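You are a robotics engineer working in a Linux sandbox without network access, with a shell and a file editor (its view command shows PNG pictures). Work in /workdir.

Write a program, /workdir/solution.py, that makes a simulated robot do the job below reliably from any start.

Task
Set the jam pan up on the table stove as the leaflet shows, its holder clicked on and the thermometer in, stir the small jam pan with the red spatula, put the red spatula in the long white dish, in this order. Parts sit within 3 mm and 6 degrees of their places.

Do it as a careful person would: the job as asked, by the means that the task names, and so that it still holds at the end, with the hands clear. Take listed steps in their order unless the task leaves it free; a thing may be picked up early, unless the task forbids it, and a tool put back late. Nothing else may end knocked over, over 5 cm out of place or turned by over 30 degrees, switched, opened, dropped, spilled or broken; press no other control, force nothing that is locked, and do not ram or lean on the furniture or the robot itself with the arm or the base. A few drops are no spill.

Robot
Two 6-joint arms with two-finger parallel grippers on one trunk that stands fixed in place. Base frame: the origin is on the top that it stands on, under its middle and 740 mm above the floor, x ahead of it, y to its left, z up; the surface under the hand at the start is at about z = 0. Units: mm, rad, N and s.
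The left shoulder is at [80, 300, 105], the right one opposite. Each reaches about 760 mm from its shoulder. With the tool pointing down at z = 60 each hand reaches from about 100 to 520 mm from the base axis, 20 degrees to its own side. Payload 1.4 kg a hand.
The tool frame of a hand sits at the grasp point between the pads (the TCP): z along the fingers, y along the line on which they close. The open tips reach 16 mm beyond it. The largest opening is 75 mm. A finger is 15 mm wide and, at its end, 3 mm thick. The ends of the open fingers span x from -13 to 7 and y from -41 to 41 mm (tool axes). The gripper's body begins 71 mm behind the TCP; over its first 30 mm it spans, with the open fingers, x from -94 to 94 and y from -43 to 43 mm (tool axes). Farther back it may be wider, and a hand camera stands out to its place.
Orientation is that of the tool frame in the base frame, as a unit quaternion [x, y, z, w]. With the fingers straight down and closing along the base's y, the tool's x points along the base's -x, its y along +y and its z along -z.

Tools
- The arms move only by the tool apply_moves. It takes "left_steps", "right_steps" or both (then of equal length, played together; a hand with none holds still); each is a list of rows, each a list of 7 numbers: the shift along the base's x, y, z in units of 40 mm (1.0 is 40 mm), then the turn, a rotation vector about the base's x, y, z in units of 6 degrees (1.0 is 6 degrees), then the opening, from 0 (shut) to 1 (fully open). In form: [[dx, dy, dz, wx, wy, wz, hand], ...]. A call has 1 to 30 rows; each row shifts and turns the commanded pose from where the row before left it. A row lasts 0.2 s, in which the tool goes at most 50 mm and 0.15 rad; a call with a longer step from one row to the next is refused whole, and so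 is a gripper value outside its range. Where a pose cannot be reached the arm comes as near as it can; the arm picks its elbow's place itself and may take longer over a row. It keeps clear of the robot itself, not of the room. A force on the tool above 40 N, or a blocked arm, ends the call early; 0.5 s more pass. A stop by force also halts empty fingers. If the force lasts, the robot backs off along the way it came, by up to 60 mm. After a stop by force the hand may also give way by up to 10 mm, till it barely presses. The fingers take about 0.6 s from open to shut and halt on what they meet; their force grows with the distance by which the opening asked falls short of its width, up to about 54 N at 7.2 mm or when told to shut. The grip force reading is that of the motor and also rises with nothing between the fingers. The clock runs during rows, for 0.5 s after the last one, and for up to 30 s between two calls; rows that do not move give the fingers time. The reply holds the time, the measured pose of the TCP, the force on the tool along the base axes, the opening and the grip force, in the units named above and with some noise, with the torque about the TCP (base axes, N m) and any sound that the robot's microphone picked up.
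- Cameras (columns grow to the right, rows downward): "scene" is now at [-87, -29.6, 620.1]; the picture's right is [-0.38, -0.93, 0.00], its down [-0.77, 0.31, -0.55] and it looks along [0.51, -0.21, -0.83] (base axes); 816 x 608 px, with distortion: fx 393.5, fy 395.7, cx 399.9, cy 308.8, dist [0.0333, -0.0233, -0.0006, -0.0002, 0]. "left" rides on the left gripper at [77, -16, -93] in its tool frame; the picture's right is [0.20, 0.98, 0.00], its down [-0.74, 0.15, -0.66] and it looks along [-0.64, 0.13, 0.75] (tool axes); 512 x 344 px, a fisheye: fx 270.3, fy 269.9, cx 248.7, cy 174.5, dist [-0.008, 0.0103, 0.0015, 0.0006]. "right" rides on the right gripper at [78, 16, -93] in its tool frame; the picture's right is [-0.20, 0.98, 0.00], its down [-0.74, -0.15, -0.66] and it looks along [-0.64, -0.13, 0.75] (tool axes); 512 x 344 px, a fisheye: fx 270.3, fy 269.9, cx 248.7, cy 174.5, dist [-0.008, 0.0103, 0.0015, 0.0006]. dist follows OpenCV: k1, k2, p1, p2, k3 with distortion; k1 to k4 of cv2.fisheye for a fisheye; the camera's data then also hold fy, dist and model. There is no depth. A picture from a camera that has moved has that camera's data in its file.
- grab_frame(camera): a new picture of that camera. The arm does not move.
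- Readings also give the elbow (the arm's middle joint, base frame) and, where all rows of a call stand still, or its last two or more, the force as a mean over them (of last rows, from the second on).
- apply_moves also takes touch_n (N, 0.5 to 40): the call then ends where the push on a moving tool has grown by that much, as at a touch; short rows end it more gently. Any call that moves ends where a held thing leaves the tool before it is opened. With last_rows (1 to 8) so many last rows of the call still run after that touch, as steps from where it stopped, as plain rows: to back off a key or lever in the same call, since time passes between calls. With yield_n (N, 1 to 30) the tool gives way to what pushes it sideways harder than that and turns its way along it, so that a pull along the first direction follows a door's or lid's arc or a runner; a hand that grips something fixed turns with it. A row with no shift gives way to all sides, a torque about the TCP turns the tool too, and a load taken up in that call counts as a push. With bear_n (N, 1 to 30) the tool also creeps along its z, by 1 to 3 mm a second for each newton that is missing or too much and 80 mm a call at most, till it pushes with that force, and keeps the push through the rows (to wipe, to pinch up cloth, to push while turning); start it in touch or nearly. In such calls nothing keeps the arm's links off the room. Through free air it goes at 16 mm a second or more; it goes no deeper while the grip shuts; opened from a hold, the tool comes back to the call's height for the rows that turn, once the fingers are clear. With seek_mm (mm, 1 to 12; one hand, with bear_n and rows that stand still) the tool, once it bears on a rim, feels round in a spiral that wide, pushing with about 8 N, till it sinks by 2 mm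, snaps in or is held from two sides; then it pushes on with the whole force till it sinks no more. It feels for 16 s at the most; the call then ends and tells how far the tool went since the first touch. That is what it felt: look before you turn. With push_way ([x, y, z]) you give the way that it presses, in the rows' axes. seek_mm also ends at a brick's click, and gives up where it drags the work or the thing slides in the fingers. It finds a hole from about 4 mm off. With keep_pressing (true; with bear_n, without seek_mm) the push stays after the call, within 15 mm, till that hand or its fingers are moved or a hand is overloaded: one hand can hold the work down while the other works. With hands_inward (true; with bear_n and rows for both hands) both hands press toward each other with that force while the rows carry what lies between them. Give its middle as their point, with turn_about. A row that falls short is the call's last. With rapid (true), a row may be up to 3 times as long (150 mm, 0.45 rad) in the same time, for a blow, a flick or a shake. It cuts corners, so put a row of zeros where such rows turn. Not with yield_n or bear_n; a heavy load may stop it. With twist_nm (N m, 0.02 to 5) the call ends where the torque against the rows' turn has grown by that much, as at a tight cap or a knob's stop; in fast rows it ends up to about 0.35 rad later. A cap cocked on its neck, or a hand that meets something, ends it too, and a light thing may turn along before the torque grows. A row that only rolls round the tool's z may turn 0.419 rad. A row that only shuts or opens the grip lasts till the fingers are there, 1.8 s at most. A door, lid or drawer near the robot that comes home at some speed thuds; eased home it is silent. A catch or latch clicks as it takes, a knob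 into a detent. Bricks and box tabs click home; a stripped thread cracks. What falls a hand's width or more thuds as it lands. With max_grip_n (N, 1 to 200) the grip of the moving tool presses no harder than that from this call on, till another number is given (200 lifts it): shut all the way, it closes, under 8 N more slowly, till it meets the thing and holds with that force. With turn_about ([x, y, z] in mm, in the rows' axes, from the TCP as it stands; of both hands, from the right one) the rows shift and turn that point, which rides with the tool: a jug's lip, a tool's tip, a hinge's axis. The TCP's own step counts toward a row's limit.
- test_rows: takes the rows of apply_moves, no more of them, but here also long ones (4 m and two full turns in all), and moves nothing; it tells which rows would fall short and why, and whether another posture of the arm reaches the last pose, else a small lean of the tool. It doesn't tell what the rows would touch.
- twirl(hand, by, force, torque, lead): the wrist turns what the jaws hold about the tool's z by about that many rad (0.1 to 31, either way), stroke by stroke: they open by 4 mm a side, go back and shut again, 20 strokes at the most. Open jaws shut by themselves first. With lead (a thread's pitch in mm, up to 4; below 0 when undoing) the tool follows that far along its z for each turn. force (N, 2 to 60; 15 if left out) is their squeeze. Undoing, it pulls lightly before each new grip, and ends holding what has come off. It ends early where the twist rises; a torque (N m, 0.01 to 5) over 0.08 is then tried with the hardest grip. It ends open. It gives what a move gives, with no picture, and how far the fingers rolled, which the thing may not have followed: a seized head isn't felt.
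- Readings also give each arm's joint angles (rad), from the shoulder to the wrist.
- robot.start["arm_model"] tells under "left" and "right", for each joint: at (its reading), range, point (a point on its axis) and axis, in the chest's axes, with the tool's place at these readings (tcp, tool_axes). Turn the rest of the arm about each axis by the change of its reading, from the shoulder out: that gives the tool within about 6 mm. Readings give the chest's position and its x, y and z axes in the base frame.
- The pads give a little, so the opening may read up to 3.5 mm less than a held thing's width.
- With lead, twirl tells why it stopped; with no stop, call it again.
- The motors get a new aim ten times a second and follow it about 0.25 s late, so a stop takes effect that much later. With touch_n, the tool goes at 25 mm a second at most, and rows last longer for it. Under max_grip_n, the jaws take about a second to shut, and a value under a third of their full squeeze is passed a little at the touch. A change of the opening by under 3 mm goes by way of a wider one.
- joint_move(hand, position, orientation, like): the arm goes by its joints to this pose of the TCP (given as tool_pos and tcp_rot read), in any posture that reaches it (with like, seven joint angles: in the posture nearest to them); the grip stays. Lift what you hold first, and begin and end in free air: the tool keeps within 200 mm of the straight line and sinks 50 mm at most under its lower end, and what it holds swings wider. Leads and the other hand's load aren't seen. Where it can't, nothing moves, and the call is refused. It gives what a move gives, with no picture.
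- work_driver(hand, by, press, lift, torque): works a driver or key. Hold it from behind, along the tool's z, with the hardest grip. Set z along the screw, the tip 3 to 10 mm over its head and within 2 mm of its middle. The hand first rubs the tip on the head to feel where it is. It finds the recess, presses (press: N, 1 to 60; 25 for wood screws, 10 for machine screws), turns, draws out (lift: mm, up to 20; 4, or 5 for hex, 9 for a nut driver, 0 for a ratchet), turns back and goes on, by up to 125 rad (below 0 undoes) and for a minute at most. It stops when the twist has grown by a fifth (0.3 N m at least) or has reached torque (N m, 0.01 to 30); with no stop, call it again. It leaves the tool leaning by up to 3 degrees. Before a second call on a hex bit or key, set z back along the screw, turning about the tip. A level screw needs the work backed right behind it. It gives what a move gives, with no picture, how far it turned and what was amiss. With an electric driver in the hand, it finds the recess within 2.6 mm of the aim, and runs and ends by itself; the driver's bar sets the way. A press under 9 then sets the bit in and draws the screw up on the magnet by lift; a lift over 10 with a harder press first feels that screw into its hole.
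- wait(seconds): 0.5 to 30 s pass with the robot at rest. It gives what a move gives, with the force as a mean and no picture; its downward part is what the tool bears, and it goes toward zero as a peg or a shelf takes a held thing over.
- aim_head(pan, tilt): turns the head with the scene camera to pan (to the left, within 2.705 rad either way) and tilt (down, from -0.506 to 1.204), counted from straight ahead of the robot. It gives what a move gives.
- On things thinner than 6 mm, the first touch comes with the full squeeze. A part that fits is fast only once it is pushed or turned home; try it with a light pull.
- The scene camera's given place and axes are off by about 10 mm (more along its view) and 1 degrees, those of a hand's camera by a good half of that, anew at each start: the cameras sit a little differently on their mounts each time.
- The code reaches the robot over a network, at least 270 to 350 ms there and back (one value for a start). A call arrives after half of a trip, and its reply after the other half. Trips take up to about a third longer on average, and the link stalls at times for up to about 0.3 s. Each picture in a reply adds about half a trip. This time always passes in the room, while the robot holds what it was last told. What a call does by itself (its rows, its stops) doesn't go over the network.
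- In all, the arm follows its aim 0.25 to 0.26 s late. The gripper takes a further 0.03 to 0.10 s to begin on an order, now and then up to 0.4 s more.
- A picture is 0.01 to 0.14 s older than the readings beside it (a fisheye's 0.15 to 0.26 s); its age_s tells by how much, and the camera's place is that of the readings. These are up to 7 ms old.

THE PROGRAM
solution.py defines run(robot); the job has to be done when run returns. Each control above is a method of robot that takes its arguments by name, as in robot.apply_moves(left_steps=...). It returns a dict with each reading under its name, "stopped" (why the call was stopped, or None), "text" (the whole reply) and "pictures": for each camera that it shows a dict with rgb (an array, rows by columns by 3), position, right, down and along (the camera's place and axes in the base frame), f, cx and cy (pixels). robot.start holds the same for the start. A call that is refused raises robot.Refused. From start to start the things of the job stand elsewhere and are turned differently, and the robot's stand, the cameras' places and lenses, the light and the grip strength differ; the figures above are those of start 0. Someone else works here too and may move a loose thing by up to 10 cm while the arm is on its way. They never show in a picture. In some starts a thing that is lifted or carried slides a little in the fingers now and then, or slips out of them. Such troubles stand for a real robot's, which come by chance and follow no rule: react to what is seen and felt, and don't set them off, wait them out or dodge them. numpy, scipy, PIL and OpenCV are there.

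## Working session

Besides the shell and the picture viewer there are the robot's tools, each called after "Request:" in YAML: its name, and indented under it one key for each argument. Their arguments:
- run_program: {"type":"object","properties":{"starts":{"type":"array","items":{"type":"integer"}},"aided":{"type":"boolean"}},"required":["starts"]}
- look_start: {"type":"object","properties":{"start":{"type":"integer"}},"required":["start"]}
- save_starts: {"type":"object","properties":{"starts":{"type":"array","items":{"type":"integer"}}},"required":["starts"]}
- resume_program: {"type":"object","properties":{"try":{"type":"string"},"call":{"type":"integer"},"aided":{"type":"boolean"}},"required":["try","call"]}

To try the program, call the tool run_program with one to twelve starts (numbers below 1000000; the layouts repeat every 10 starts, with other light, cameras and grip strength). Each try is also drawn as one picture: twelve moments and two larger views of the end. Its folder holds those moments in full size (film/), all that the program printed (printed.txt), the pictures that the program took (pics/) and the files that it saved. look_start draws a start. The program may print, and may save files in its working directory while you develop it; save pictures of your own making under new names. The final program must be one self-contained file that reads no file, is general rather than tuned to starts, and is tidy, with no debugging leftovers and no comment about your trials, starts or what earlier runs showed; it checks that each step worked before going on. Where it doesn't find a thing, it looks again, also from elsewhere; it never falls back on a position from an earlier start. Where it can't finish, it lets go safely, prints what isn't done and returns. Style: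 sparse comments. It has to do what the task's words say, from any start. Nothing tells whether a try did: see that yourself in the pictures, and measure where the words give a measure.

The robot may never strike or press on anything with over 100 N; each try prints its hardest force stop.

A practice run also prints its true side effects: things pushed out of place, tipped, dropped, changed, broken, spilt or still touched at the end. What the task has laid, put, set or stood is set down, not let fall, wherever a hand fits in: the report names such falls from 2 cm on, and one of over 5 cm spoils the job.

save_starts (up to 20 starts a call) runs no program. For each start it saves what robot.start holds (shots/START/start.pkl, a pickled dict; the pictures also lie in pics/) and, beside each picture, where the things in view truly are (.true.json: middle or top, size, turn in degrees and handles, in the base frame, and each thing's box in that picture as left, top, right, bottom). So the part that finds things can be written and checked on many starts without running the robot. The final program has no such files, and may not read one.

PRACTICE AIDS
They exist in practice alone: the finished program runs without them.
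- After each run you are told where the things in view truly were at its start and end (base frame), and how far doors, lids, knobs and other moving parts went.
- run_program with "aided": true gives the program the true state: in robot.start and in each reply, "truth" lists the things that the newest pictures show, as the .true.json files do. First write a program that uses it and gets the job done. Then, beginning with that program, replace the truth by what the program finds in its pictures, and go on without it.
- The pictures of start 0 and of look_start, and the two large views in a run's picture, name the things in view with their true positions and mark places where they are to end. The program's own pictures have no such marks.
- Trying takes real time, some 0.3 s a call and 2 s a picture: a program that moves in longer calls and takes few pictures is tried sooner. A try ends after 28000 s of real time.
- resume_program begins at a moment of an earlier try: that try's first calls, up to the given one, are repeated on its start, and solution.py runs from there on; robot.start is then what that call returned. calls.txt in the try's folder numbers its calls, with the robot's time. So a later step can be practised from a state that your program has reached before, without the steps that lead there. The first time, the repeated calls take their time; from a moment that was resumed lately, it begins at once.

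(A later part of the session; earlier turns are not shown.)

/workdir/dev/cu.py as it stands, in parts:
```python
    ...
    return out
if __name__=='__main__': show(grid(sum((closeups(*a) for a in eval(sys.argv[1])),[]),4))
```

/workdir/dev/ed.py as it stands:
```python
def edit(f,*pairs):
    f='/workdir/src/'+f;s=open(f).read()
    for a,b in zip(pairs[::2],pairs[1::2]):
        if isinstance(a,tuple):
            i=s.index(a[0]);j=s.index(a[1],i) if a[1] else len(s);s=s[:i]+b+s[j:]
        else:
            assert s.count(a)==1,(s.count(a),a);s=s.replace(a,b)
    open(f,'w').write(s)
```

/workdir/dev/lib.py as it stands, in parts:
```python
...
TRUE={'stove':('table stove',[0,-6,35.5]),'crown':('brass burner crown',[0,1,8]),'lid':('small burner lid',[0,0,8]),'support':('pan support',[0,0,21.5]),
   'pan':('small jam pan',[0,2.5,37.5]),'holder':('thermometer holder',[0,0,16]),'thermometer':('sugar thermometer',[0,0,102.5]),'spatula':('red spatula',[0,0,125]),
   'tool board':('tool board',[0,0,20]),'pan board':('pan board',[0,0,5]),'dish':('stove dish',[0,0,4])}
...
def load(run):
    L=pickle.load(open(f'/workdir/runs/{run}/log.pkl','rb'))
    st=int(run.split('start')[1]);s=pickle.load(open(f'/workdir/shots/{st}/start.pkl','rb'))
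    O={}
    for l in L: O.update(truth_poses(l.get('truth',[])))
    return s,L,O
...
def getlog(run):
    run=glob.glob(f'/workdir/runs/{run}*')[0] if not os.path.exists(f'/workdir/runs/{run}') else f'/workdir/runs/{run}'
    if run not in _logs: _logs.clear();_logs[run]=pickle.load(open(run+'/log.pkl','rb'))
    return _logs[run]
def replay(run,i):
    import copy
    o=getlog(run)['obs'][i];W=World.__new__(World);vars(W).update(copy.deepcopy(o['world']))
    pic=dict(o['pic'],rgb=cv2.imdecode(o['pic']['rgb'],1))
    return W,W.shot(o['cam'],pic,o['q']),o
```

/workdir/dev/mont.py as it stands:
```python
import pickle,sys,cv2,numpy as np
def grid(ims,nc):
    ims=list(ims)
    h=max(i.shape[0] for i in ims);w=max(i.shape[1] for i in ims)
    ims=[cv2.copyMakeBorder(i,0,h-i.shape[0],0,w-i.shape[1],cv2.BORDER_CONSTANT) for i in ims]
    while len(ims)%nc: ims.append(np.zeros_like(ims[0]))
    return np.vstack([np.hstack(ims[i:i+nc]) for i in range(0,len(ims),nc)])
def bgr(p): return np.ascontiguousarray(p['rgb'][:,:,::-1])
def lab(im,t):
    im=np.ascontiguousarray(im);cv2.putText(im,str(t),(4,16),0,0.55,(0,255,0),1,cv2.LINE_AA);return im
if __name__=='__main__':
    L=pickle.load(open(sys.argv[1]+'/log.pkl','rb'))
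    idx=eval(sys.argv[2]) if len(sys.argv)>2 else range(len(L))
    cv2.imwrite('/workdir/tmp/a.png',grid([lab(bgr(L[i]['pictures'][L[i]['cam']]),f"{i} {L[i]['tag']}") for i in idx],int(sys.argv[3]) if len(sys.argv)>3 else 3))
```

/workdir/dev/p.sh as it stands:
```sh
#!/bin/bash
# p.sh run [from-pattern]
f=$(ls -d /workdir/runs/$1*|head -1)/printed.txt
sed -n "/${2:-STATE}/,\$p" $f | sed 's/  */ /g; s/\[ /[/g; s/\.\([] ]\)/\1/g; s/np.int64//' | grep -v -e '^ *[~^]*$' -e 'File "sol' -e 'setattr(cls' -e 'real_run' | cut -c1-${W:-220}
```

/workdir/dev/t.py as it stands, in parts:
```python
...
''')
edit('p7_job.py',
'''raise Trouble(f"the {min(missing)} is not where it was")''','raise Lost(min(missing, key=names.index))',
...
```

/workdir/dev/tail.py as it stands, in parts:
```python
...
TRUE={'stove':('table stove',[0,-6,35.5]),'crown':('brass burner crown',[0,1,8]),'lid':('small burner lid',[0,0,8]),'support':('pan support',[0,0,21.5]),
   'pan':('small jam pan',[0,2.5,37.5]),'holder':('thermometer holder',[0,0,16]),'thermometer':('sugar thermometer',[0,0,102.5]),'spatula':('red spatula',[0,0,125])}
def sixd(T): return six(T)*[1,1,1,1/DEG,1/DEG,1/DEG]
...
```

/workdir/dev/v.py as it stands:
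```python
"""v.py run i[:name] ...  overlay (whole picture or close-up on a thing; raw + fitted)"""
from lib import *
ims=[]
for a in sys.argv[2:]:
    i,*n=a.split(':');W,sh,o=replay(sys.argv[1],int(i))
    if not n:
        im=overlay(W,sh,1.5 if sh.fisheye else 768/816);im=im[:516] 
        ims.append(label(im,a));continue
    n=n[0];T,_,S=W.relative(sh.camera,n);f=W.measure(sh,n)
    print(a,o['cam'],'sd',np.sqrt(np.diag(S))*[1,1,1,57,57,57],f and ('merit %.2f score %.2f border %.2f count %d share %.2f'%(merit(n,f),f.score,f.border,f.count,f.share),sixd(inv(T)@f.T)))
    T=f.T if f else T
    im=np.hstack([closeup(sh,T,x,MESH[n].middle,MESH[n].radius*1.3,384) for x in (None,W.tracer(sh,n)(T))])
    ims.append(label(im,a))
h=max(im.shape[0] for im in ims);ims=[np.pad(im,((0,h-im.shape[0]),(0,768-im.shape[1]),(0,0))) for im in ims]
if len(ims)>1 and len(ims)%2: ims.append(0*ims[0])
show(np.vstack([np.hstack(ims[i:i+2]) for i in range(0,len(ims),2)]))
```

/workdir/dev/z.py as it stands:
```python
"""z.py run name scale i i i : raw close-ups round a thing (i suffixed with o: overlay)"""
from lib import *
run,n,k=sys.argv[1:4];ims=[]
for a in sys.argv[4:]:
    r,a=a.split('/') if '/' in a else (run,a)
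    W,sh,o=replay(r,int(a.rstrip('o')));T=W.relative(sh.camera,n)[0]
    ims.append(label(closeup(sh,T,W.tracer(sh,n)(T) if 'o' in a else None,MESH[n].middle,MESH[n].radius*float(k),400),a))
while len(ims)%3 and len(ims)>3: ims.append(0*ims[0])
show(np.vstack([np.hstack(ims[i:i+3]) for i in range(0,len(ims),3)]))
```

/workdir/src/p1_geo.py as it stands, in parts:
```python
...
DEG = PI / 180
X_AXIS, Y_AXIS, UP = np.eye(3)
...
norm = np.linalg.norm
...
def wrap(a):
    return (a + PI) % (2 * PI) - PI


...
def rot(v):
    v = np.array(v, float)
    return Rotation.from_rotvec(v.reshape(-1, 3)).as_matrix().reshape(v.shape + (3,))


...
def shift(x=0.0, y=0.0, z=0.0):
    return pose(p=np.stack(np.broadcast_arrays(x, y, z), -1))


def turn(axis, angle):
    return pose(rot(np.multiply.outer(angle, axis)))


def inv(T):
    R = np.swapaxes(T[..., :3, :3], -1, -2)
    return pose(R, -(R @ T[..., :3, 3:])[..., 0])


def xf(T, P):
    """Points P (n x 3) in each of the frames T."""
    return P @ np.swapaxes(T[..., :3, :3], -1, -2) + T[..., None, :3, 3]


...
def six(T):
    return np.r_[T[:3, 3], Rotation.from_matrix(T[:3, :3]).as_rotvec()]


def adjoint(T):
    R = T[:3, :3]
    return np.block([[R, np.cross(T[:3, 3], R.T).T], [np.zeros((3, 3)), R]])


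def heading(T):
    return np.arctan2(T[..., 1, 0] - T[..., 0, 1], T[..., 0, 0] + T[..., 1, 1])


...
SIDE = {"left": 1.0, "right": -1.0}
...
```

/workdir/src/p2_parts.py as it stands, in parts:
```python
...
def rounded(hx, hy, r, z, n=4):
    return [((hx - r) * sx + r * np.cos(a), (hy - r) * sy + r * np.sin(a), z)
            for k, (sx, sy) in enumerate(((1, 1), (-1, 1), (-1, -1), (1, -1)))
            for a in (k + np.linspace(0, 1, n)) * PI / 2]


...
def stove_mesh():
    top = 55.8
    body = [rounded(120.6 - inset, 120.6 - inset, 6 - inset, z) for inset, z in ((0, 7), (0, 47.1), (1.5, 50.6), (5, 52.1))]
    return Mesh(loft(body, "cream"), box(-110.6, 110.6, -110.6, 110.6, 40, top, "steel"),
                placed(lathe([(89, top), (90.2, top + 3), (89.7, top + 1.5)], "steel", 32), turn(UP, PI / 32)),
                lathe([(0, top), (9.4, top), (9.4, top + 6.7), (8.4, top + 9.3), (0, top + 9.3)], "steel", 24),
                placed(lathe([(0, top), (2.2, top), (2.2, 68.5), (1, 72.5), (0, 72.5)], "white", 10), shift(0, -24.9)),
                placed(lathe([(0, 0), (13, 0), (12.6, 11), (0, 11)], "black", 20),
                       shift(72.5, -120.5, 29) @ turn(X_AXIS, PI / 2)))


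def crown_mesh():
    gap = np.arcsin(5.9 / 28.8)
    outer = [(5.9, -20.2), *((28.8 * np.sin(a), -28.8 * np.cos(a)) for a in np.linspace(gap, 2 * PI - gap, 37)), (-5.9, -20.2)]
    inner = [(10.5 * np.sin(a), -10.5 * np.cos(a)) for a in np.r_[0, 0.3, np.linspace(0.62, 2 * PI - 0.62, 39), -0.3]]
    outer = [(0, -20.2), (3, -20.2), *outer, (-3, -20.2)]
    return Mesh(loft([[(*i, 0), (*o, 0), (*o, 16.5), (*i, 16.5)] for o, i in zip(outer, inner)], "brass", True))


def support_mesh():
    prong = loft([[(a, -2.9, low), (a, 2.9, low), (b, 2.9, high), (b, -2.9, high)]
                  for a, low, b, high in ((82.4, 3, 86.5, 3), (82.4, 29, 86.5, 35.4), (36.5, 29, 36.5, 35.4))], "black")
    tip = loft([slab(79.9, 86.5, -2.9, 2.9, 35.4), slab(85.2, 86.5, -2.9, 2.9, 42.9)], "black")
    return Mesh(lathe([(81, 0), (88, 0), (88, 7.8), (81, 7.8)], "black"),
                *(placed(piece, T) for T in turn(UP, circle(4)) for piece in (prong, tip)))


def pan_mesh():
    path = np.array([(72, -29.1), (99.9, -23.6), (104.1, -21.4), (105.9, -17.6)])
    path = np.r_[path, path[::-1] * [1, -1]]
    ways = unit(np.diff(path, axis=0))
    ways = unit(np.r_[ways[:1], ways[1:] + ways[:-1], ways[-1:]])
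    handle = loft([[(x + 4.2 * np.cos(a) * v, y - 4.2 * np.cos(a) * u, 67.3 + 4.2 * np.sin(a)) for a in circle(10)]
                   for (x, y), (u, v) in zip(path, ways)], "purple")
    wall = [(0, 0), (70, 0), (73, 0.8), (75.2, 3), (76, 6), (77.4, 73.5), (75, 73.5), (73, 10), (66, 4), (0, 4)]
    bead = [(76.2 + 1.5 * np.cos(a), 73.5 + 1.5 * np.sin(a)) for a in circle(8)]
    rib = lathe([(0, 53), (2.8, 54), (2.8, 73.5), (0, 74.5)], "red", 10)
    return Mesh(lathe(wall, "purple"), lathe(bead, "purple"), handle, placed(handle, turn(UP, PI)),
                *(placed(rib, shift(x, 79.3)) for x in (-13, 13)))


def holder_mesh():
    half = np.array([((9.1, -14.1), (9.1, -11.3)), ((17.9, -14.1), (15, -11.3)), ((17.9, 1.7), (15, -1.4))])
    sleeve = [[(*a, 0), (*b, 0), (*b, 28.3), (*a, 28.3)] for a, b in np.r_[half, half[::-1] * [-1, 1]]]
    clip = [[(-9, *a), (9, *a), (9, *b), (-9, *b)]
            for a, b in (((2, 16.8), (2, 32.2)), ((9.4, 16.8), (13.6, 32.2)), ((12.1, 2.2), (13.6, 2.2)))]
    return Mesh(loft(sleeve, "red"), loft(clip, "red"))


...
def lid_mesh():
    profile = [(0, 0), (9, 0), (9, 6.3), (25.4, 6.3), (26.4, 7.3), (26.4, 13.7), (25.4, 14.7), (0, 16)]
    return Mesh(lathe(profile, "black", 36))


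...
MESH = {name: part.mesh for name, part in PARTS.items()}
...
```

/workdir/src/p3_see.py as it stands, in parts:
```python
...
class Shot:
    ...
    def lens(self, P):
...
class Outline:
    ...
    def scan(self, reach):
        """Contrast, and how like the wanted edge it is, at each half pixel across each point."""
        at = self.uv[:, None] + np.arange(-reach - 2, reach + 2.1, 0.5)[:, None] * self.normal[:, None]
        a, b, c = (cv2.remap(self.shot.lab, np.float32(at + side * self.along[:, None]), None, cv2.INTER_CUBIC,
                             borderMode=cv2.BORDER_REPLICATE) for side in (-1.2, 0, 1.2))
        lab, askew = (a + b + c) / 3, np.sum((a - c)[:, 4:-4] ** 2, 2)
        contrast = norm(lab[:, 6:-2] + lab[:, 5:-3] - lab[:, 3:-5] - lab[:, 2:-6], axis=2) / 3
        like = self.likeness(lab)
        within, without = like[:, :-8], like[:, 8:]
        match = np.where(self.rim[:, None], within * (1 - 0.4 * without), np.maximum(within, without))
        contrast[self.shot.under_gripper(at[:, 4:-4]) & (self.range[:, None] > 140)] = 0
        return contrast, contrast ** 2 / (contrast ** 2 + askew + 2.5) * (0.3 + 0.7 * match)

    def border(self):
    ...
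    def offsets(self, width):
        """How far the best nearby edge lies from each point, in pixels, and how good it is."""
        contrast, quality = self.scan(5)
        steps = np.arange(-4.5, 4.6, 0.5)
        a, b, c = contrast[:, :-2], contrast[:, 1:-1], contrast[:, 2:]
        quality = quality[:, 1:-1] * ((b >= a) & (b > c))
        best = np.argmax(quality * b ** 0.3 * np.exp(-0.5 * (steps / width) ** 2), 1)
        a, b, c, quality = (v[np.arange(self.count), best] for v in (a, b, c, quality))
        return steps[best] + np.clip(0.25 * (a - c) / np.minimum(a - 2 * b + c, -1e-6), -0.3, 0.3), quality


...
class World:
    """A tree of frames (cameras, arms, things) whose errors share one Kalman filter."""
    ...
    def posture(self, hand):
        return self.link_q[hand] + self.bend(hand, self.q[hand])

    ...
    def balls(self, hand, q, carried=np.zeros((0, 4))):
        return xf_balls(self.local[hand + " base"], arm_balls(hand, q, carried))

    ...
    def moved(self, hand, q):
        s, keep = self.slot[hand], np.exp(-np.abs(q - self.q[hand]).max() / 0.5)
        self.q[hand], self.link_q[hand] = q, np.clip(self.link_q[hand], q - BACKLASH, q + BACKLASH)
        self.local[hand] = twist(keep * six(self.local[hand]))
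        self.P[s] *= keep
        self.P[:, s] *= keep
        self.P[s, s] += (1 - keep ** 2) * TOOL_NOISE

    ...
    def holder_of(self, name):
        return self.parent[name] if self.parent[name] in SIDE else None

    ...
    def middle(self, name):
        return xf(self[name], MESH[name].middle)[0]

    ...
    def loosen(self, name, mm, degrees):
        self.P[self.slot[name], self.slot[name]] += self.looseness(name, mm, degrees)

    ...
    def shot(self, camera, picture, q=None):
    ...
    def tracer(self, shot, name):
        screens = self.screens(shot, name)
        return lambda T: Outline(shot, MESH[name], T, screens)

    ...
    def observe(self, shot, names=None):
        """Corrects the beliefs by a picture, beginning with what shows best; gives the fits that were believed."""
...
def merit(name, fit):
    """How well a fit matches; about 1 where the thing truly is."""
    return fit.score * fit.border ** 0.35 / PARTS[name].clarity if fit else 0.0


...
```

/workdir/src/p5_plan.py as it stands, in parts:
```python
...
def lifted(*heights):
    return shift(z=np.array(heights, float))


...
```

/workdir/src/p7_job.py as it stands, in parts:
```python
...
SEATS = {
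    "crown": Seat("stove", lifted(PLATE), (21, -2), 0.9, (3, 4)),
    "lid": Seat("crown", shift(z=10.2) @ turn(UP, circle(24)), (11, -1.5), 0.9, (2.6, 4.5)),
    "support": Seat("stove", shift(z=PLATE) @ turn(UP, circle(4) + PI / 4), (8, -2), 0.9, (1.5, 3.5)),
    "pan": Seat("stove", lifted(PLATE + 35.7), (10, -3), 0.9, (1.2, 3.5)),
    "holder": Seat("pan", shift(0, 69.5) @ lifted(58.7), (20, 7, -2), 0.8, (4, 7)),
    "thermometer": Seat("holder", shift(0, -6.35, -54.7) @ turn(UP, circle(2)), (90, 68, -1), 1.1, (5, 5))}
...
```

```bash
cd /workdir/dev; cat > hb.py <<'E'
from lib import *
n=sys.argv[1];b=SEATS[n].base;lo,hi=map(float,sys.argv[2:4])
for run in sys.argv[4:]:
  L=getlog(run)['obs'];out=[]
  for o,p in zip(L,L[1:]):
    if o['world']['parent'].get(n) not in SIDE or p['world']['parent'].get(n) not in SIDE: continue
    tr={t['name']:t for t in o['truth']};A,B=tr[TRUE[n][0]],tr[TRUE[b][0]]
    d=rot([0,0,-B['yaw']*DEG])@(np.array(A['centre'])-B['centre'])
    if not lo<A['centre'][2]<hi or norm(d[:2])>90: continue
    W=World.__new__(World);vars(W).update(p['world']);W.q,W.link_q=o['world']['q'],o['world']['link_q']
    e=(W.middle(n)-xf(W[b],np.array([[0,3.7,37.5] if b=='pan' else MESH[b].middle]))[0])@W[b][:3,:3]-d
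    out.append('%.0f,%.0f z%.0f t%.0f (%.0f %.0f %.0f)'%(*d[:2],A['centre'][2],A['tilt'],*e))
  print(run,' | '.join(out[:9]))
E
python hb.py holder 170 184.5 016_start0 017_start2 017_start5 017_start3 017_start6 017_start7 017_start8; python z.py 017_start7 holder 2.2 103 103o 102o 017_start2/68o 017_start5/78o 016_start0/87o
```

```text
016_start0 0,71 z183 t4 (-1 -2 -1) | 0,70 z183 t4 (-1 -2 -0) | 1,68 z183 t5 (-1 -2 -0) | 1,71 z183 t5 (-0 -1 -0) | -0,67 z183 t6 (-0 -0 0) | 2,71 z183 t6 (-1 -1 0)
017_start2 3,65 z182 t2 (-2 -0 -1) | 4,66 z183 t2 (-1 -0 -1) | 2,65 z182 t1 (-2 -1 -2) | 4,67 z183 t2 (-1 -0 -1) | 4,66 z183 t2 (-1 -0 -1) | 3,66 z183 t1 (-2 -0 -1) | 4,66 z183 t1 (-3 -0 -1) | 5,67 z183 t1 (-3 -1 -1) | 4,67 z183 t1 (-3 -0 -1)
017_start5 -1,67 z183 t0 (1 -1 -0) | -3,69 z183 t1 (2 -2 -1) | -4,67 z183 t1 (3 -2 -1) | -3,67 z183 t1 (3 -1 -1) | -1,67 z183 t1 (3 -2 -1) | -2,67 z183 t2 (2 -1 -1) | -3,68 z184 t2 (3 -2 -1) | -3,67 z183 t2 (3 -2 -1) | -1,68 z183 t2 (3 -3 -1)
017_start3 -0,67 z183 t1 (-0 -1 -0) | 2,66 z182 t1 (-1 -1 -0) | 1,67 z183 t1 (-0 -0 -0) | -0,67 z183 t1 (-0 -1 -0) | 0,65 z176 t0 (-0 -1 -1)
017_start6 0,65 z174 t1 (-0 1 0)
017_start7 -1,63 z173 t5 (1 2 0)
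017_start8 -0,65 z174 t1 (-1 -0 0)
```

View /workdir/tmp/a.png

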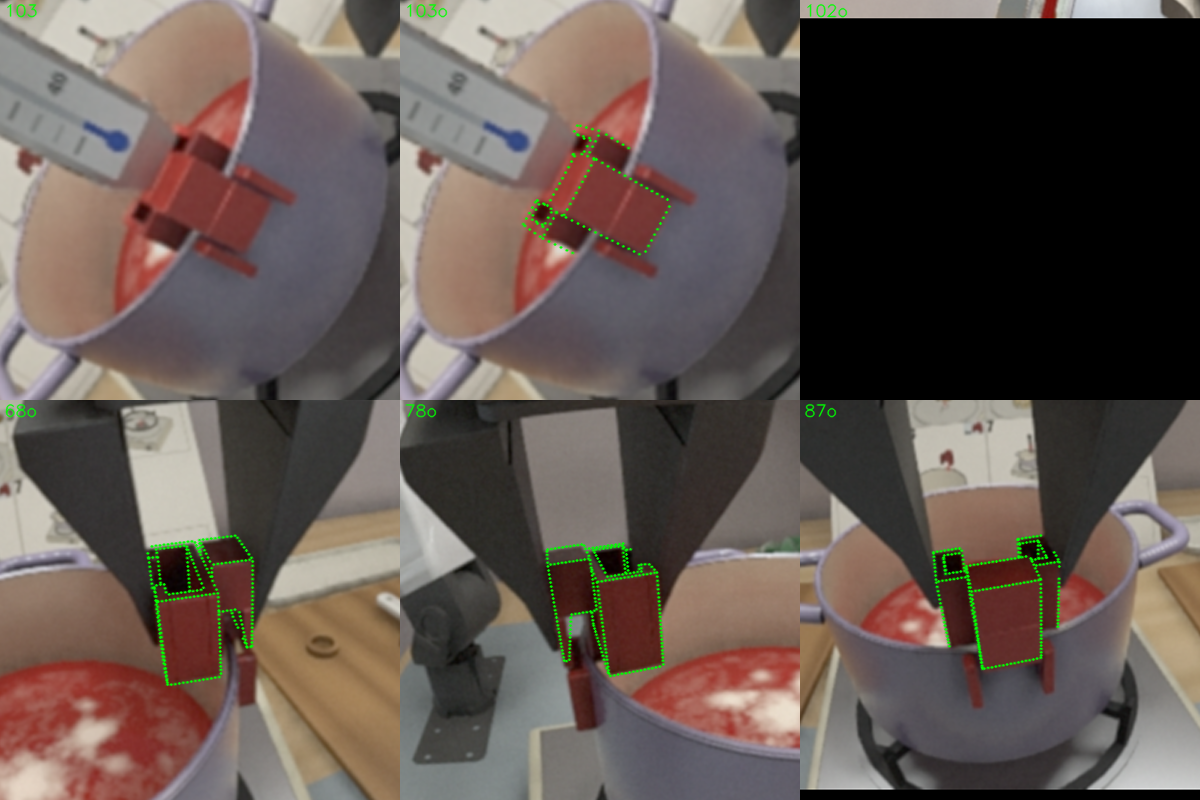

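```bash
cd /workdir; for s in 7 6; do dev/p.sh 017_start$s 'STATE pan' | sed -n '/finish/,/SEATED/p' | sed '/SEATED/q' | grep -e 'see.*left' | cut -d' ' -f3- | sed -n '1p;2p;$p'; done; cd dev; a=$(./p.sh 017_start7 'STATE pan' | sed -n '/finish/,/SEATED/p' | grep -o 'see#[0-9]* left' | head -2 | tr -dc '0-9\n'); python v.py 017_start7 $a; cp ../tmp/a.png ../tmp/b.png;  a=$(./p.sh 017_start6 'STATE pan' | sed -n '/finish/,/SEATED/p' | grep -o 'see#[0-9]* left' | head -2 | tr -dc '0-9\n'); python v.py 017_start6 $a; python -c "
import cv2,numpy as np
cv2.imwrite('/workdir/tmp/a.png',np.vstack([cv2.imread('/workdir/tmp/%s.png'%n) for n in 'ba']))"
```

```text
see#40 left pan 0.83/0.55 d5.0 stove 0.97/0.45 d4.4 suppo 0.81/0.58 d4.1
see#42 left pan 0.84/0.81 d2.9 stove 0.79/0.68 d2.7 suppo 0.98/0.66 d2.6
see#50 left pan 0.82/0.89 d1.0 stove 0.86/0.60 d0.2 suppo 0.88/0.42 d0.2
see#45 left pan 0.90/0.64 d4.8 stove 1.05/0.53 d3.0 suppo 0.82/0.62 d3.6
see#47 left pan 0.78/0.88 d1.6 stove 1.02/0.66 d2.0 suppo 0.66/0.50 d1.2
see#53 left pan 0.76/0.97 d2.4 stove 1.03/0.65 d0.4 suppo 0.57/0.49 d0.4
```

View /workdir/tmp/a.png

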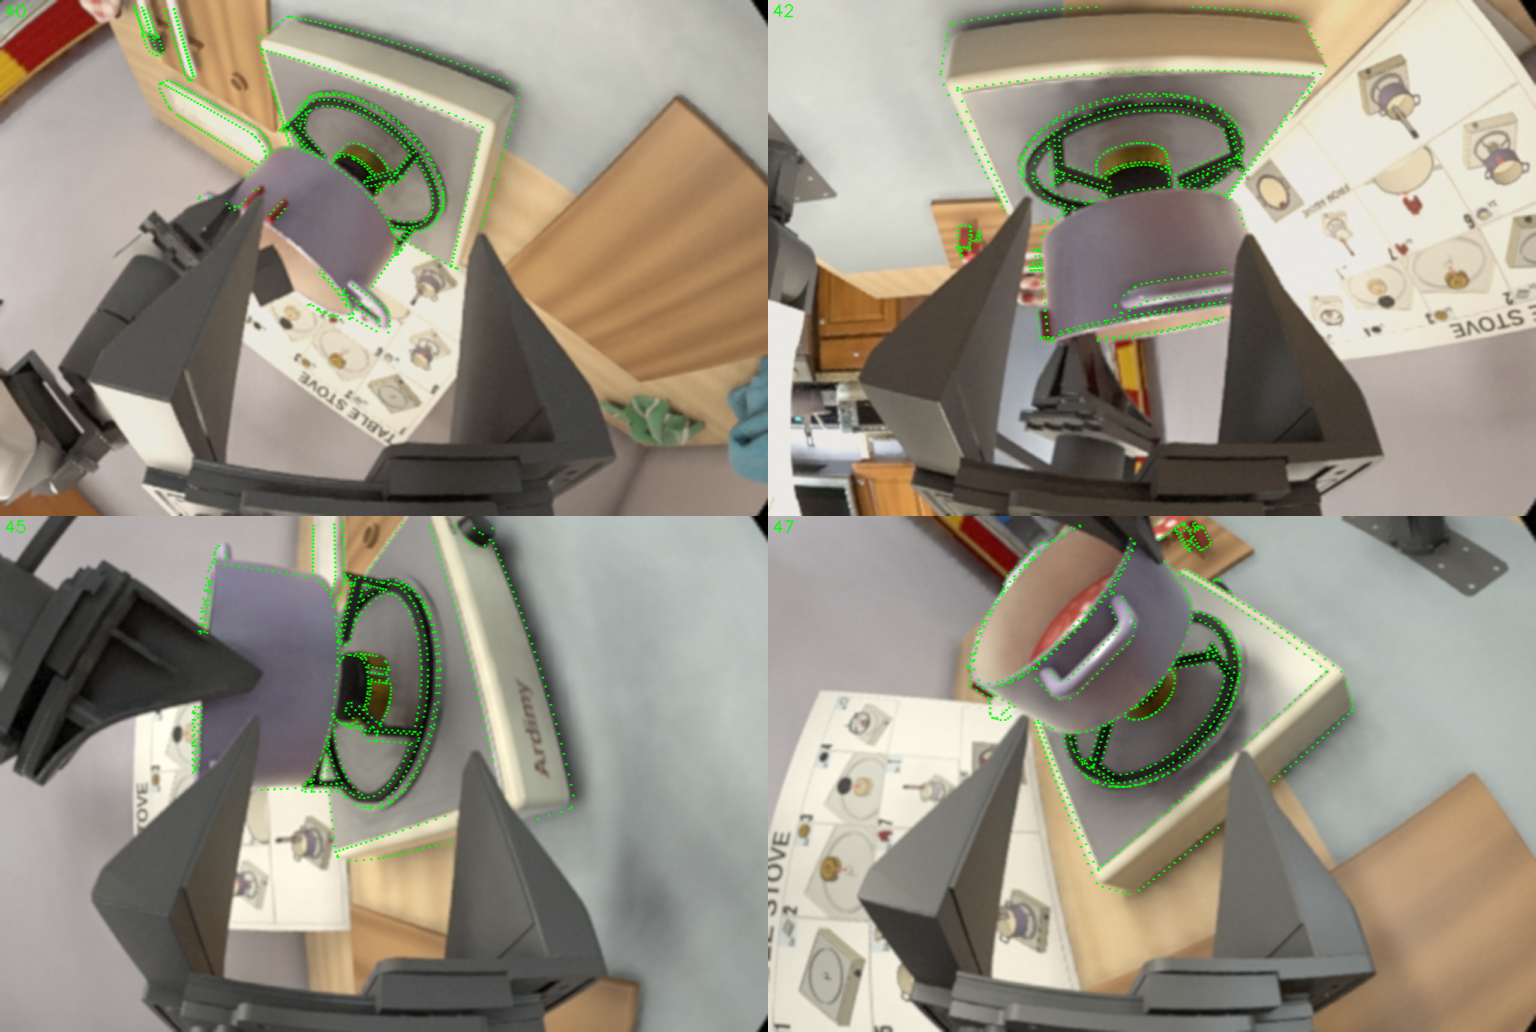

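```bash
cd /workdir/dev; cat > ba1.py <<'E'
"""ba1.py OUT run... : collects edge residuals for mesh calibration"""
from lib import *
N=('stove','support','pan','crown','lid','holder');out=[]
for run in sys.argv[2:]:
  L=getlog(run)['obs'];last={}
  for i,o in enumerate(L):
    if i<9: o['world']=L[9]['world']
    q=np.r_[(o['q'] or o['world']['q']).get(o['cam'],np.zeros(6))]
    if np.abs(q-last.get(o['cam'],9)).max()<.06 and (o['cam']!='scene' or i%3): continue
    last[o['cam']]=q;W,sh,_=replay(run,i)
    tr={t['name']:t for t in o['truth']};items=[]
    names=[n for n in N if n in W.local and TRUE[n][0] in tr and tr[TRUE[n][0]]['tilt']<=1]
    for n,f in W.observe(sh,names).items():
      if merit(n,f)<.7: continue
      ol=W.tracer(sh,n)(f.T);r,qu=ol.offsets(1.2)
      l=cv2.remap(sh.lab,np.float32((ol.uv+r[:,None]*ol.normal)[:,None]+np.array([-2,2])[:,None]*ol.normal[:,None]),None,1)[...,0]+16
      items.append(dict(n=n,T=f.T,P=ol.P,J=ol.J,r=r,q=qu,rim=ol.rim,paint=ol.paints,scale=sh.f[0]/ol.range,pol=(l[:,0]-l[:,1])/l.sum(1),truth=tr[TRUE[n][0]],held=bool(W.holder_of(n))))
    if items: out.append((run,i,o['cam'],sh.T,items))
pickle.dump(out,open('/workdir/tmp/ba_%s.pkl'%sys.argv[1],'wb'))
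E
cat > ba2.py <<'E'
"""solves for mesh deformations (mm) from ba1's data"""
from lib import *
D=sum((pickle.load(open(f,'rb')) for f in glob.glob('/workdir/tmp/ba_*.pkl')),[])
CEN={'stove':-6,'pan':3.7}
def fields(it):
  n,P,pt=it['n'],it['P'],it['paint'];x,y,z=P.T;r=np.hypot(x,y);g=it['J'][:,:3]
  R=(g[:,0]*x+g[:,1]*y)/(r+1e-9);Z=g[:,2];X=g[:,0]*np.sign(x);Y=g[:,1]*np.sign(y);m=np.maximum(abs(x),abs(y));S=R*r/(m+1e-9);T=it['scale']*it['rim']
  if n=='stove':
    c=pt=='cream';p=(pt=='steel')&(m>105);k=(r>85)&(r<95)
    return dict(body=S*c,top=Z*c*(z>30),low=Z*c*(z<30),plate=S*p,platez=Z*p*(z>50),ring0=R*k*(z<57),ring1=R*k*(z>57),ringz=Z*k)
  if n=='pan':
    h=(r>79)&(pt=='purple');rib=pt=='red';b=~h&~rib;t=z/75
    return dict(rtop=R*b*t,rbot=R*b*(1-t),ztop=Z*b*(z>60),zbot=Z*b*(z<15),bead=T*b*(z>71),hx=X*h*(r>95),hy=Y*h,hz=Z*h,ht=T*h,ribx=X*rib,riby=Y*rib,ribz=Z*rib,ribt=T*rib)
  if n=='support': return dict(ro=R*(z<8)*(r>85),ri=R*(z<8)*(r<85),ztop=Z*(z>7)*(z<8),pz=Z*(z>28),pt=T*(z>9),pr=R*(z>9)*(r>79))
  if n=='crown': return dict(r=R*(r>15),ri=R*(r<15),top=Z*(z>15),bot=Z*(z<1))
  if n=='lid': return dict(r=R*(r>15),top=Z*(z>10),bot=Z*(z<10))
  return dict(x=X*(abs(x)>16),cx=X*(y>2),y0=Y*(y<-12),y1=Y*(y>11),top=Z*(z>27),bot=Z*(z<3))
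idx={};rows=[]
def ix(k): return idx.setdefault(k,len(idx))
for run,i,cam,C,items in D:
  blocks=[]
  for it in items:
    n,t=it['n'],it['truth'];F=C@it['T'];sym={'support':4,'lid':3600}.get(n,1)
    yaw=(t['yaw']+45*(n=='support'))*DEG;yaw=heading(F)+wrap((yaw-heading(F))*sym)/sym
    T=shift(*t['centre'][:2],t['foot_top_z'][0])@turn(UP,yaw)@shift(0,-CEN.get(n,0))
    x0=six(inv(F)@T)
    if norm(x0[3:])>.15 or norm(x0[:3])>30: continue
    J=it['J'];f=fields(it);key=(run,n,*t['centre'],t['yaw'],it['held'] and i)
    cols=[ix((n,k)) for k in f]+[ix((n,'cy')),ix(('px',cam=='scene'))]+[ix((key,k)) for k in range(6)]
    blocks.append((J@adjoint(inv(it['T'])),np.c_[np.array(list(f.values())).T,-J[:,1],it['pol'],J],cols,it['r']-J@x0,it))
  if blocks: rows.append(blocks)
prior=np.array([1/((np.r_[.3,.3,.3,.012,.012,.005] if k[0][-1] else np.r_[.3,.3,.25,.001,.001,.005])[k[1]] if isinstance(k[0],tuple) else 2)**2 for k in idx])
th=np.zeros(len(idx));cams={}
for rnd in range(4):
  H=np.diag(prior);b=np.zeros(len(idx));keep=[]
  for p,blocks in enumerate(rows):
    cols=sorted({c for bl in blocks for c in bl[2]});A=[];r=[];w=[]
    for Jc,Jt,c,res,it in blocks:
      M=np.zeros((len(res),len(cols)));M[:,np.searchsorted(cols,c)]=Jt;A.append(np.c_[Jc,M]);r.append(res)
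      sg=np.hypot(.4,.3*it['scale']);e=res-Jc@cams[p]-Jt@th[c] if rnd else it['r']
      w.append(it['q']/(1+(e/1.2/sg)**2)/sg**2*1.2/len(res)**.5)
    A,r,w=map(np.concatenate,(A,r,w));G=A.T@(A*w[:,None]);g=A.T@(w*r);K=np.linalg.inv(G[:6,:6]+np.diag([1e-3]*3+[100]*3))
    H[np.ix_(cols,cols)]+=G[6:,6:]-G[6:,:6]@K@G[:6,6:];b[cols]+=g[6:]-G[6:,:6]@K@g[:6];keep.append((K,g[:6],G[:6,6:],cols))
  Cv=np.linalg.inv(H);th=Cv@b
  for p,(K,g,G,cols) in enumerate(keep): cams[p]=K@(g-G@th[cols])
print(len(rows))
for n in ('stove','pan','support','crown','lid','holder','px'): print(n,*['%s %.2f'%(k[1],th[j]) for k,j in idx.items() if k[0]==n])
E
time (python ba1.py a 016_start0 016_start1 016_start4 017_start2 017_start3 & python ba1.py b 017_start5 017_start6 017_start7 017_start8; wait); python ba2.py
```

```text
640
stove body -1.23 top 2.03 low 2.66 plate -0.00 platez 0.13 ring0 -0.62 ring1 -0.68 ringz 1.47 cy 0.06
pan rtop 0.18 rbot 0.80 ztop 1.47 zbot 1.01 bead -0.10 hx -0.08 hy -0.03 hz 0.87 ht 0.02 ribx -0.35 riby 0.72 ribz 0.59 ribt 0.13 cy -0.62
support ro 0.21 ri -0.24 ztop 0.02 pz -0.15 pt 0.11 pr -0.11 cy 0.14
crown r 0.05 ri 0.27 top -0.28 bot 0.28 cy -0.14
lid r 0.24 top -0.38 bot -0.15 cy -0.03
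holder x -0.08 cx -0.14 y0 -0.05 y1 0.02 top -0.21 bot 0.45 cy -0.36
px True -0.17 False 0.42
real	1m27.401s
user	2m45.255s
sys	0m0.572s
```

```bash
cd /workdir/dev; cat > e.py <<'E'
from ed import edit
edit('p2_parts.py',
'rounded(120.6 - inset, 120.6 - inset, 6 - inset, z) for inset, z in ((0, 7), (0, 47.1), (1.5, 50.6), (5, 52.1))',
'rounded(119.2 - inset, 119.2 - inset, 6 - inset, z) for inset, z in ((0, 10), (0, 49.4), (1.5, 52.9), (5, 54.4))',
'[(89, top), (90.2, top + 3), (89.7, top + 1.5)]','[(88.4, 57.3), (89.5, 60.3), (89.05, 58.8)]',
'(70, 0), (73, 0.8), (75.2, 3), (76, 6), (77.4, 73.5), (75, 73.5)','(68, 0.3), (73.4, 1.8), (76, 4.2), (76.8, 7.5), (77.6, 75), (75.2, 75)',
'76.2 + 1.5 * np.cos(a), 73.5 + 1.5','76.3 + 1.5 * np.cos(a), 75 + 1.5','67.3 + 4.2','68.2 + 4.2',
'shift(x, 79.3)) for x in (-13, 13)','shift(x, 80, 0.6)) for x in (-12.7, 12.7)')
edit('p3_see.py',
'''        contrast, quality = self.scan(5)
''','''        contrast, quality, light = self.scan(5)
''',
'''        return steps[best] + np.clip(0.25 * (a - c) / np.minimum(a - 2 * b + c, -1e-6), -0.3, 0.3), quality''',
'''        within, without = (light[np.arange(self.count), best + k] + 16 for k in (1, 9))
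        bleed = 0.4 * self.shot.fisheye * (within - without) / (within + without)
        return steps[best] + np.clip(0.25 * (a - c) / np.minimum(a - 2 * b + c, -1e-6), -0.3, 0.3) - bleed, quality''',
'* (0.3 + 0.7 * match)\n','* (0.3 + 0.7 * match), lab[..., 0]\n',
'"""Contrast, and how like the wanted edge it is, at each','"""Contrast, likeness to the wanted edge and lightness at each')
E
python e.py; sed -i "s/'pan':3.7/'pan':3.1/" ba2.py; cat > ba.sh <<'E'
python ba1.py a 016_start0 016_start1 016_start4 017_start2 017_start3 & python ba1.py b 017_start5 017_start6 017_start7 017_start8; wait; python ba2.py
E
bash ba.sh
```

```text
644
stove body -0.06 top 0.15 low 0.10 plate 0.13 platez -0.11 ring0 0.00 ring1 -0.25 ringz 0.41 cy 0.07
pan rtop 0.07 rbot -0.00 ztop 0.10 zbot -0.19 bead -0.12 hx -0.10 hy -0.05 hz -0.05 ht 0.02 ribx -0.16 riby 0.23 ribz -0.23 ribt 0.04 cy 0.10
support ro 0.18 ri -0.28 ztop -0.05 pz -0.19 pt 0.10 pr -0.16 cy 0.12
crown r 0.04 ri 0.26 top -0.31 bot 0.20 cy -0.12
lid r 0.23 top -0.38 bot -0.24 cy 0.01
holder x -0.10 cx -0.15 y0 -0.05 y1 0.01 top -0.22 bot 0.40 cy -0.26
px True -0.16 False -0.02
```

```bash
cd /workdir/dev; cat > e.py <<'E'
from ed import edit
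edit('p2_parts.py','[(88.4, 57.3), (89.5, 60.3), (89.05, 58.8)]','[(88.4, 57.7), (89.3, 60.7), (88.95, 59.2)]',
'[(81, 0), (88, 0), (88, 7.8), (81, 7.8)]','[(80.7, 0), (88.2, 0), (88.2, 7.8), (80.7, 7.8)]',
'(9, 6.3), (25.4, 6.3), (26.4, 7.3), (26.4, 13.7), (25.4, 14.7), (0, 16)','(9, 6.1), (25.6, 6.1), (26.6, 7.1), (26.6, 13.3), (25.6, 14.3), (0, 15.7)',
'(*o, 16.5), (*i, 16.5)','(*o, 16.2), (*i, 16.2)','[[(*a, 0), (*b, 0), (*b, 28.3), (*a, 28.3)]','[[(*a, 0.3), (*b, 0.3), (*b, 28.1), (*a, 28.1)]')
edit('p7_job.py','PLATE + 35.7','PLATE + 36.1','shift(0, 69.5) @ lifted(58.7)','shift(0, 67.8) @ lifted(59)')
E
python e.py; sed -i "s/\[0,2.5,37.5\]/[0,3.2,37.5]/; s/\[0,1,8\]/[0,0,8]/" tail.py lib.py; cat > rp.py <<'E'
"""rp.py name run... : replays the looks of a part's first put; believed minus true offset from its base at the last"""
from lib import *
def rp(n,run,hook=None):
  b=SEATS[n].base;L=getlog(run)['obs']
  I=[i for i,o in enumerate(L) if o['world']['parent'].get(n) in SIDE and b in o.get('names',[]) and n in o['names']]
  if not I: return
  I=[i for k,i in enumerate(I) if i-k==I[0]][:12];W=replay(run,I[0])[0]
  for i in I:
    o=L[i]
    for h in SIDE: W.moved(h,o['world']['q'][h]);W.link_q[h]=o['world']['link_q'][h];W.opening[h]=o['world']['opening'][h]
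    W.loosen(n,.15,.15);W.observe(W.shot(o['cam'],dict(o['pic'],rgb=cv2.imdecode(o['pic']['rgb'],1))),o['names'])
  tr={t['name']:t for t in o['truth']};mid=lambda n: xf(W[n],np.array([TRUE[n][1]],float))[0]-tr[TRUE[n][0]]['centre']
  yaw=lambda n: heading(W[n])-tr[TRUE[n][0]]['yaw']*DEG
  return np.r_[(mid(n)-mid(b))@(W[b][:3,:3] if b!='stove' else np.eye(3)),wrap(4*(yaw(n)-yaw(b)))/4/DEG,wrap(yaw(b))/DEG].round(1)
if __name__=='__main__':
  for n in sys.argv[1].split(','): print(n,*[rp(n,r) for r in sys.argv[2:]])
E
R="016_start0 016_start1 016_start4 017_start2 017_start3 017_start5 017_start6 017_start7 017_start8"; python rp.py pan,support $R & python rp.py holder,thermometer $R; wait
```

```text
pan [ 0.5 -1.1 -0.1 -0.7 -0. ] [-0.9 -0.6  0.9 -1.  -0.3] [ 0.2  0.3 -0.3  0.3 -0.1] [ 0.3 -1.4 -0.6 -2.   1.1] [-0.7 -0.4  0.8 -0.3  0.3] [-0.3 -0.3  0.2  0.   0.4] [-0.2 -0.2  0.3 -0.  -0.4] [ 0.9 -1.2 -0.4  0.3 -0. ] [-0.8 -0.8 -0.4  0.1 -0. ]
support [-0.2 -0.9  0.4 45.  -0.1] [-0.4  0.8  0.3 44.7 -0.4] [-0.4  0.4 -0.  44.9  0.1] [ 0.1 -0.  -0.2 44.6  1.1] [ -0.7  -0.9   0.  -44.1   0.2] [ -0.6  -1.    0.3 -44.9   0.1] [ 0.4 -0.8 -0.4 44.9 -0.5] [  0.2  -0.3   0.6 -44.9  -0.3] [-0.   0.2  0.4 44.9 -0.1]
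holder [ 0.  -1.3  0.   0.1 -0.5] [ 0.6  1.6  0.   0.1 -0.1] [-0.5  1.7 -0.3  1.   0.5] [-1.7  0.4  0.5  0.7  0.2] [-0.9 -0.3  0.2  0.2  0.2] [ 0.6 -1.6  0.5 -3.2  1.3] [ 0.7  1.5 -0.4  0.  -0.4] [-0.1  1.   2.2  0.3 -0.3] [-0.2 -0.1  0.2  0.3 -0.6]
thermometer None [-1.2 -1.1 -0.3  0.2 -0.4] [ 0.1 -0.5 -2.4  2.9  0.3] None [-0.9 -0.6  0.6  0.9  0.6] None [ 1.3  0.3 -0.6 -1.5 -0.5] [-0.6 -6.  -2.1  0.3  0.3] [-0.4 -1.  -0.2  0.3 -0.1]
```

```bash
cd /workdir/dev; cat > c.py <<'E'
from lib import *
W,sh,o=replay('017_start6',127);print((W.q['left']/DEG).round(),W.balls('left',W.posture('left'))[5:13].round().tolist(),W['left'][:3,2]);print((W.q['right']/DEG).round())
L=getlog('017_start8')['obs'];last=None
for i,o in enumerate(L):
  t=[t for t in o['truth'] if 'leaflet' in t['name']]
  if t and t[0]['centre']!=last: last=t[0]['centre'];print(i,o['n'],last,t[0]['size'],t[0]['yaw'])
E
python c.py; ./p.sh 017_start8 | grep -e STATE -e PLAN | cut -d' ' -f1,4- | tail -14 | tr '\n' ';'; ./p.sh 017_start6 'STATE stir'| grep -e PLAN | cut -d' ' -f1,4-| tr '\n' ';'; python v.py 017_start6 1 127
```

```text
[ 12. -61. 155.  -6.  42.  74.] [[-147.0, 343.0, 228.0, 50.0], [-100.0, 334.0, 276.0, 50.0], [-46.0, 323.0, 283.0, 42.0], [3.0, 313.0, 280.0, 40.0], [52.0, 303.0, 277.0, 40.0], [96.0, 295.0, 275.0, 42.0], [130.0, 288.0, 278.0, 36.0], [164.0, 281.0, 323.0, 40.0]] [ 0.48 -0.87  0.07]
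[ 40.  -2. 125. -45.  54.  78.]
0 17 [667.0, -240.0, 133.0] [420.0, 193.0, 265.0] -92.0
147 holder ('finish', 'right', (0));169 pan ('take', 'right', (39));178 pan ('finish', 'right', (0));195 thermometer cpu 74;195 thermometer ('take', 'right', (14));207 thermometer ('pass', 'right', (144));220 thermometer ('finish', 'left', (0));242 stir cpu 84;242 spatula ('take', 'right', (70));254 spatula ('finish', 'right', (19));273 lay cpu 89;273 spatula ('pass', 'right', (20));287 spatula ('pass', 'left', (90));300 spatula ('finish', 'right', (42));279 spatula ('take', 'right', (70));295 spatula ('finish', 'right', (1));312 spatula ('pass', 'right', (26));332 spatula ('pass', 'left', (68));349 spatula ('finish', 'right', (42));
```

View /workdir/tmp/a.png

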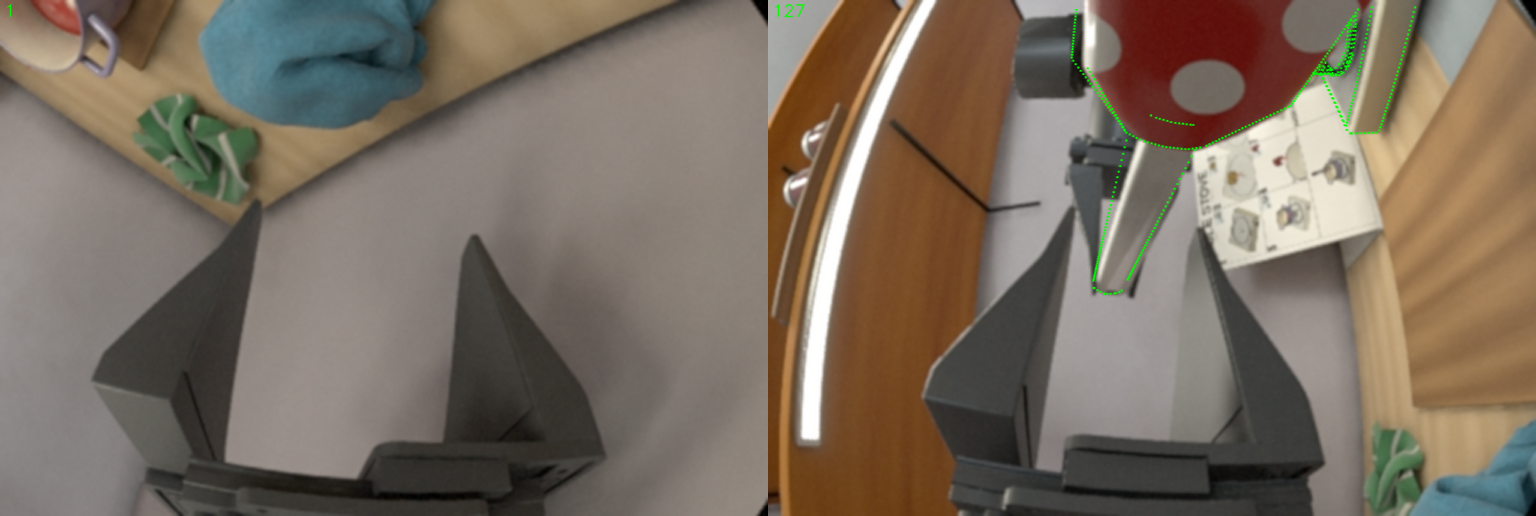

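```bash
cd /workdir/dev; cat > c.py <<'E'
from lib import *
W,sh,o=replay('017_start6',127)
def hit(px,G): 
  uv=sh.lens(xf(inv(sh.T),G));return G[norm(uv-(np.array(px)-[768,0])/1.5,axis=1).argmin()]
g=lambda a,b,c: np.array(list(product(a,b,c)),float)
w=hit((1372,440),g(range(600,1000,5),range(-900,900,5),[0]));print(w)
z=hit((985,210),g([w[0]],range(-1500,900,5),range(300,1000,5)));print(z)
print(hit((838,260),g(range(0,800,5),range(-1500,900,5),[z[2]])))
E
python c.py; ls ../runs/017_start6/film | tr '\n' ' '; python -c "
import cv2
im=cv2.imread('/workdir/runs/017_start6/film.png');print(im.shape);h=im.shape[0];cv2.imwrite('/workdir/tmp/a.png',cv2.resize(im,None,fx=1300/im.shape[1],fy=1300/im.shape[1],interpolation=cv2.INTER_AREA))"
```

```text
[740. 255.   0.]
[ 740. -220.  690.]
[405.  10. 690.]
00_0s.png 01_16s.png 02_77s.png 03_102s.png 04_131s.png 05_186s.png 06_235s.png 07_322s.png 08_399s.png 09_493s.png 10_640s.png 11_656s.png (1000, 1280, 3)
```

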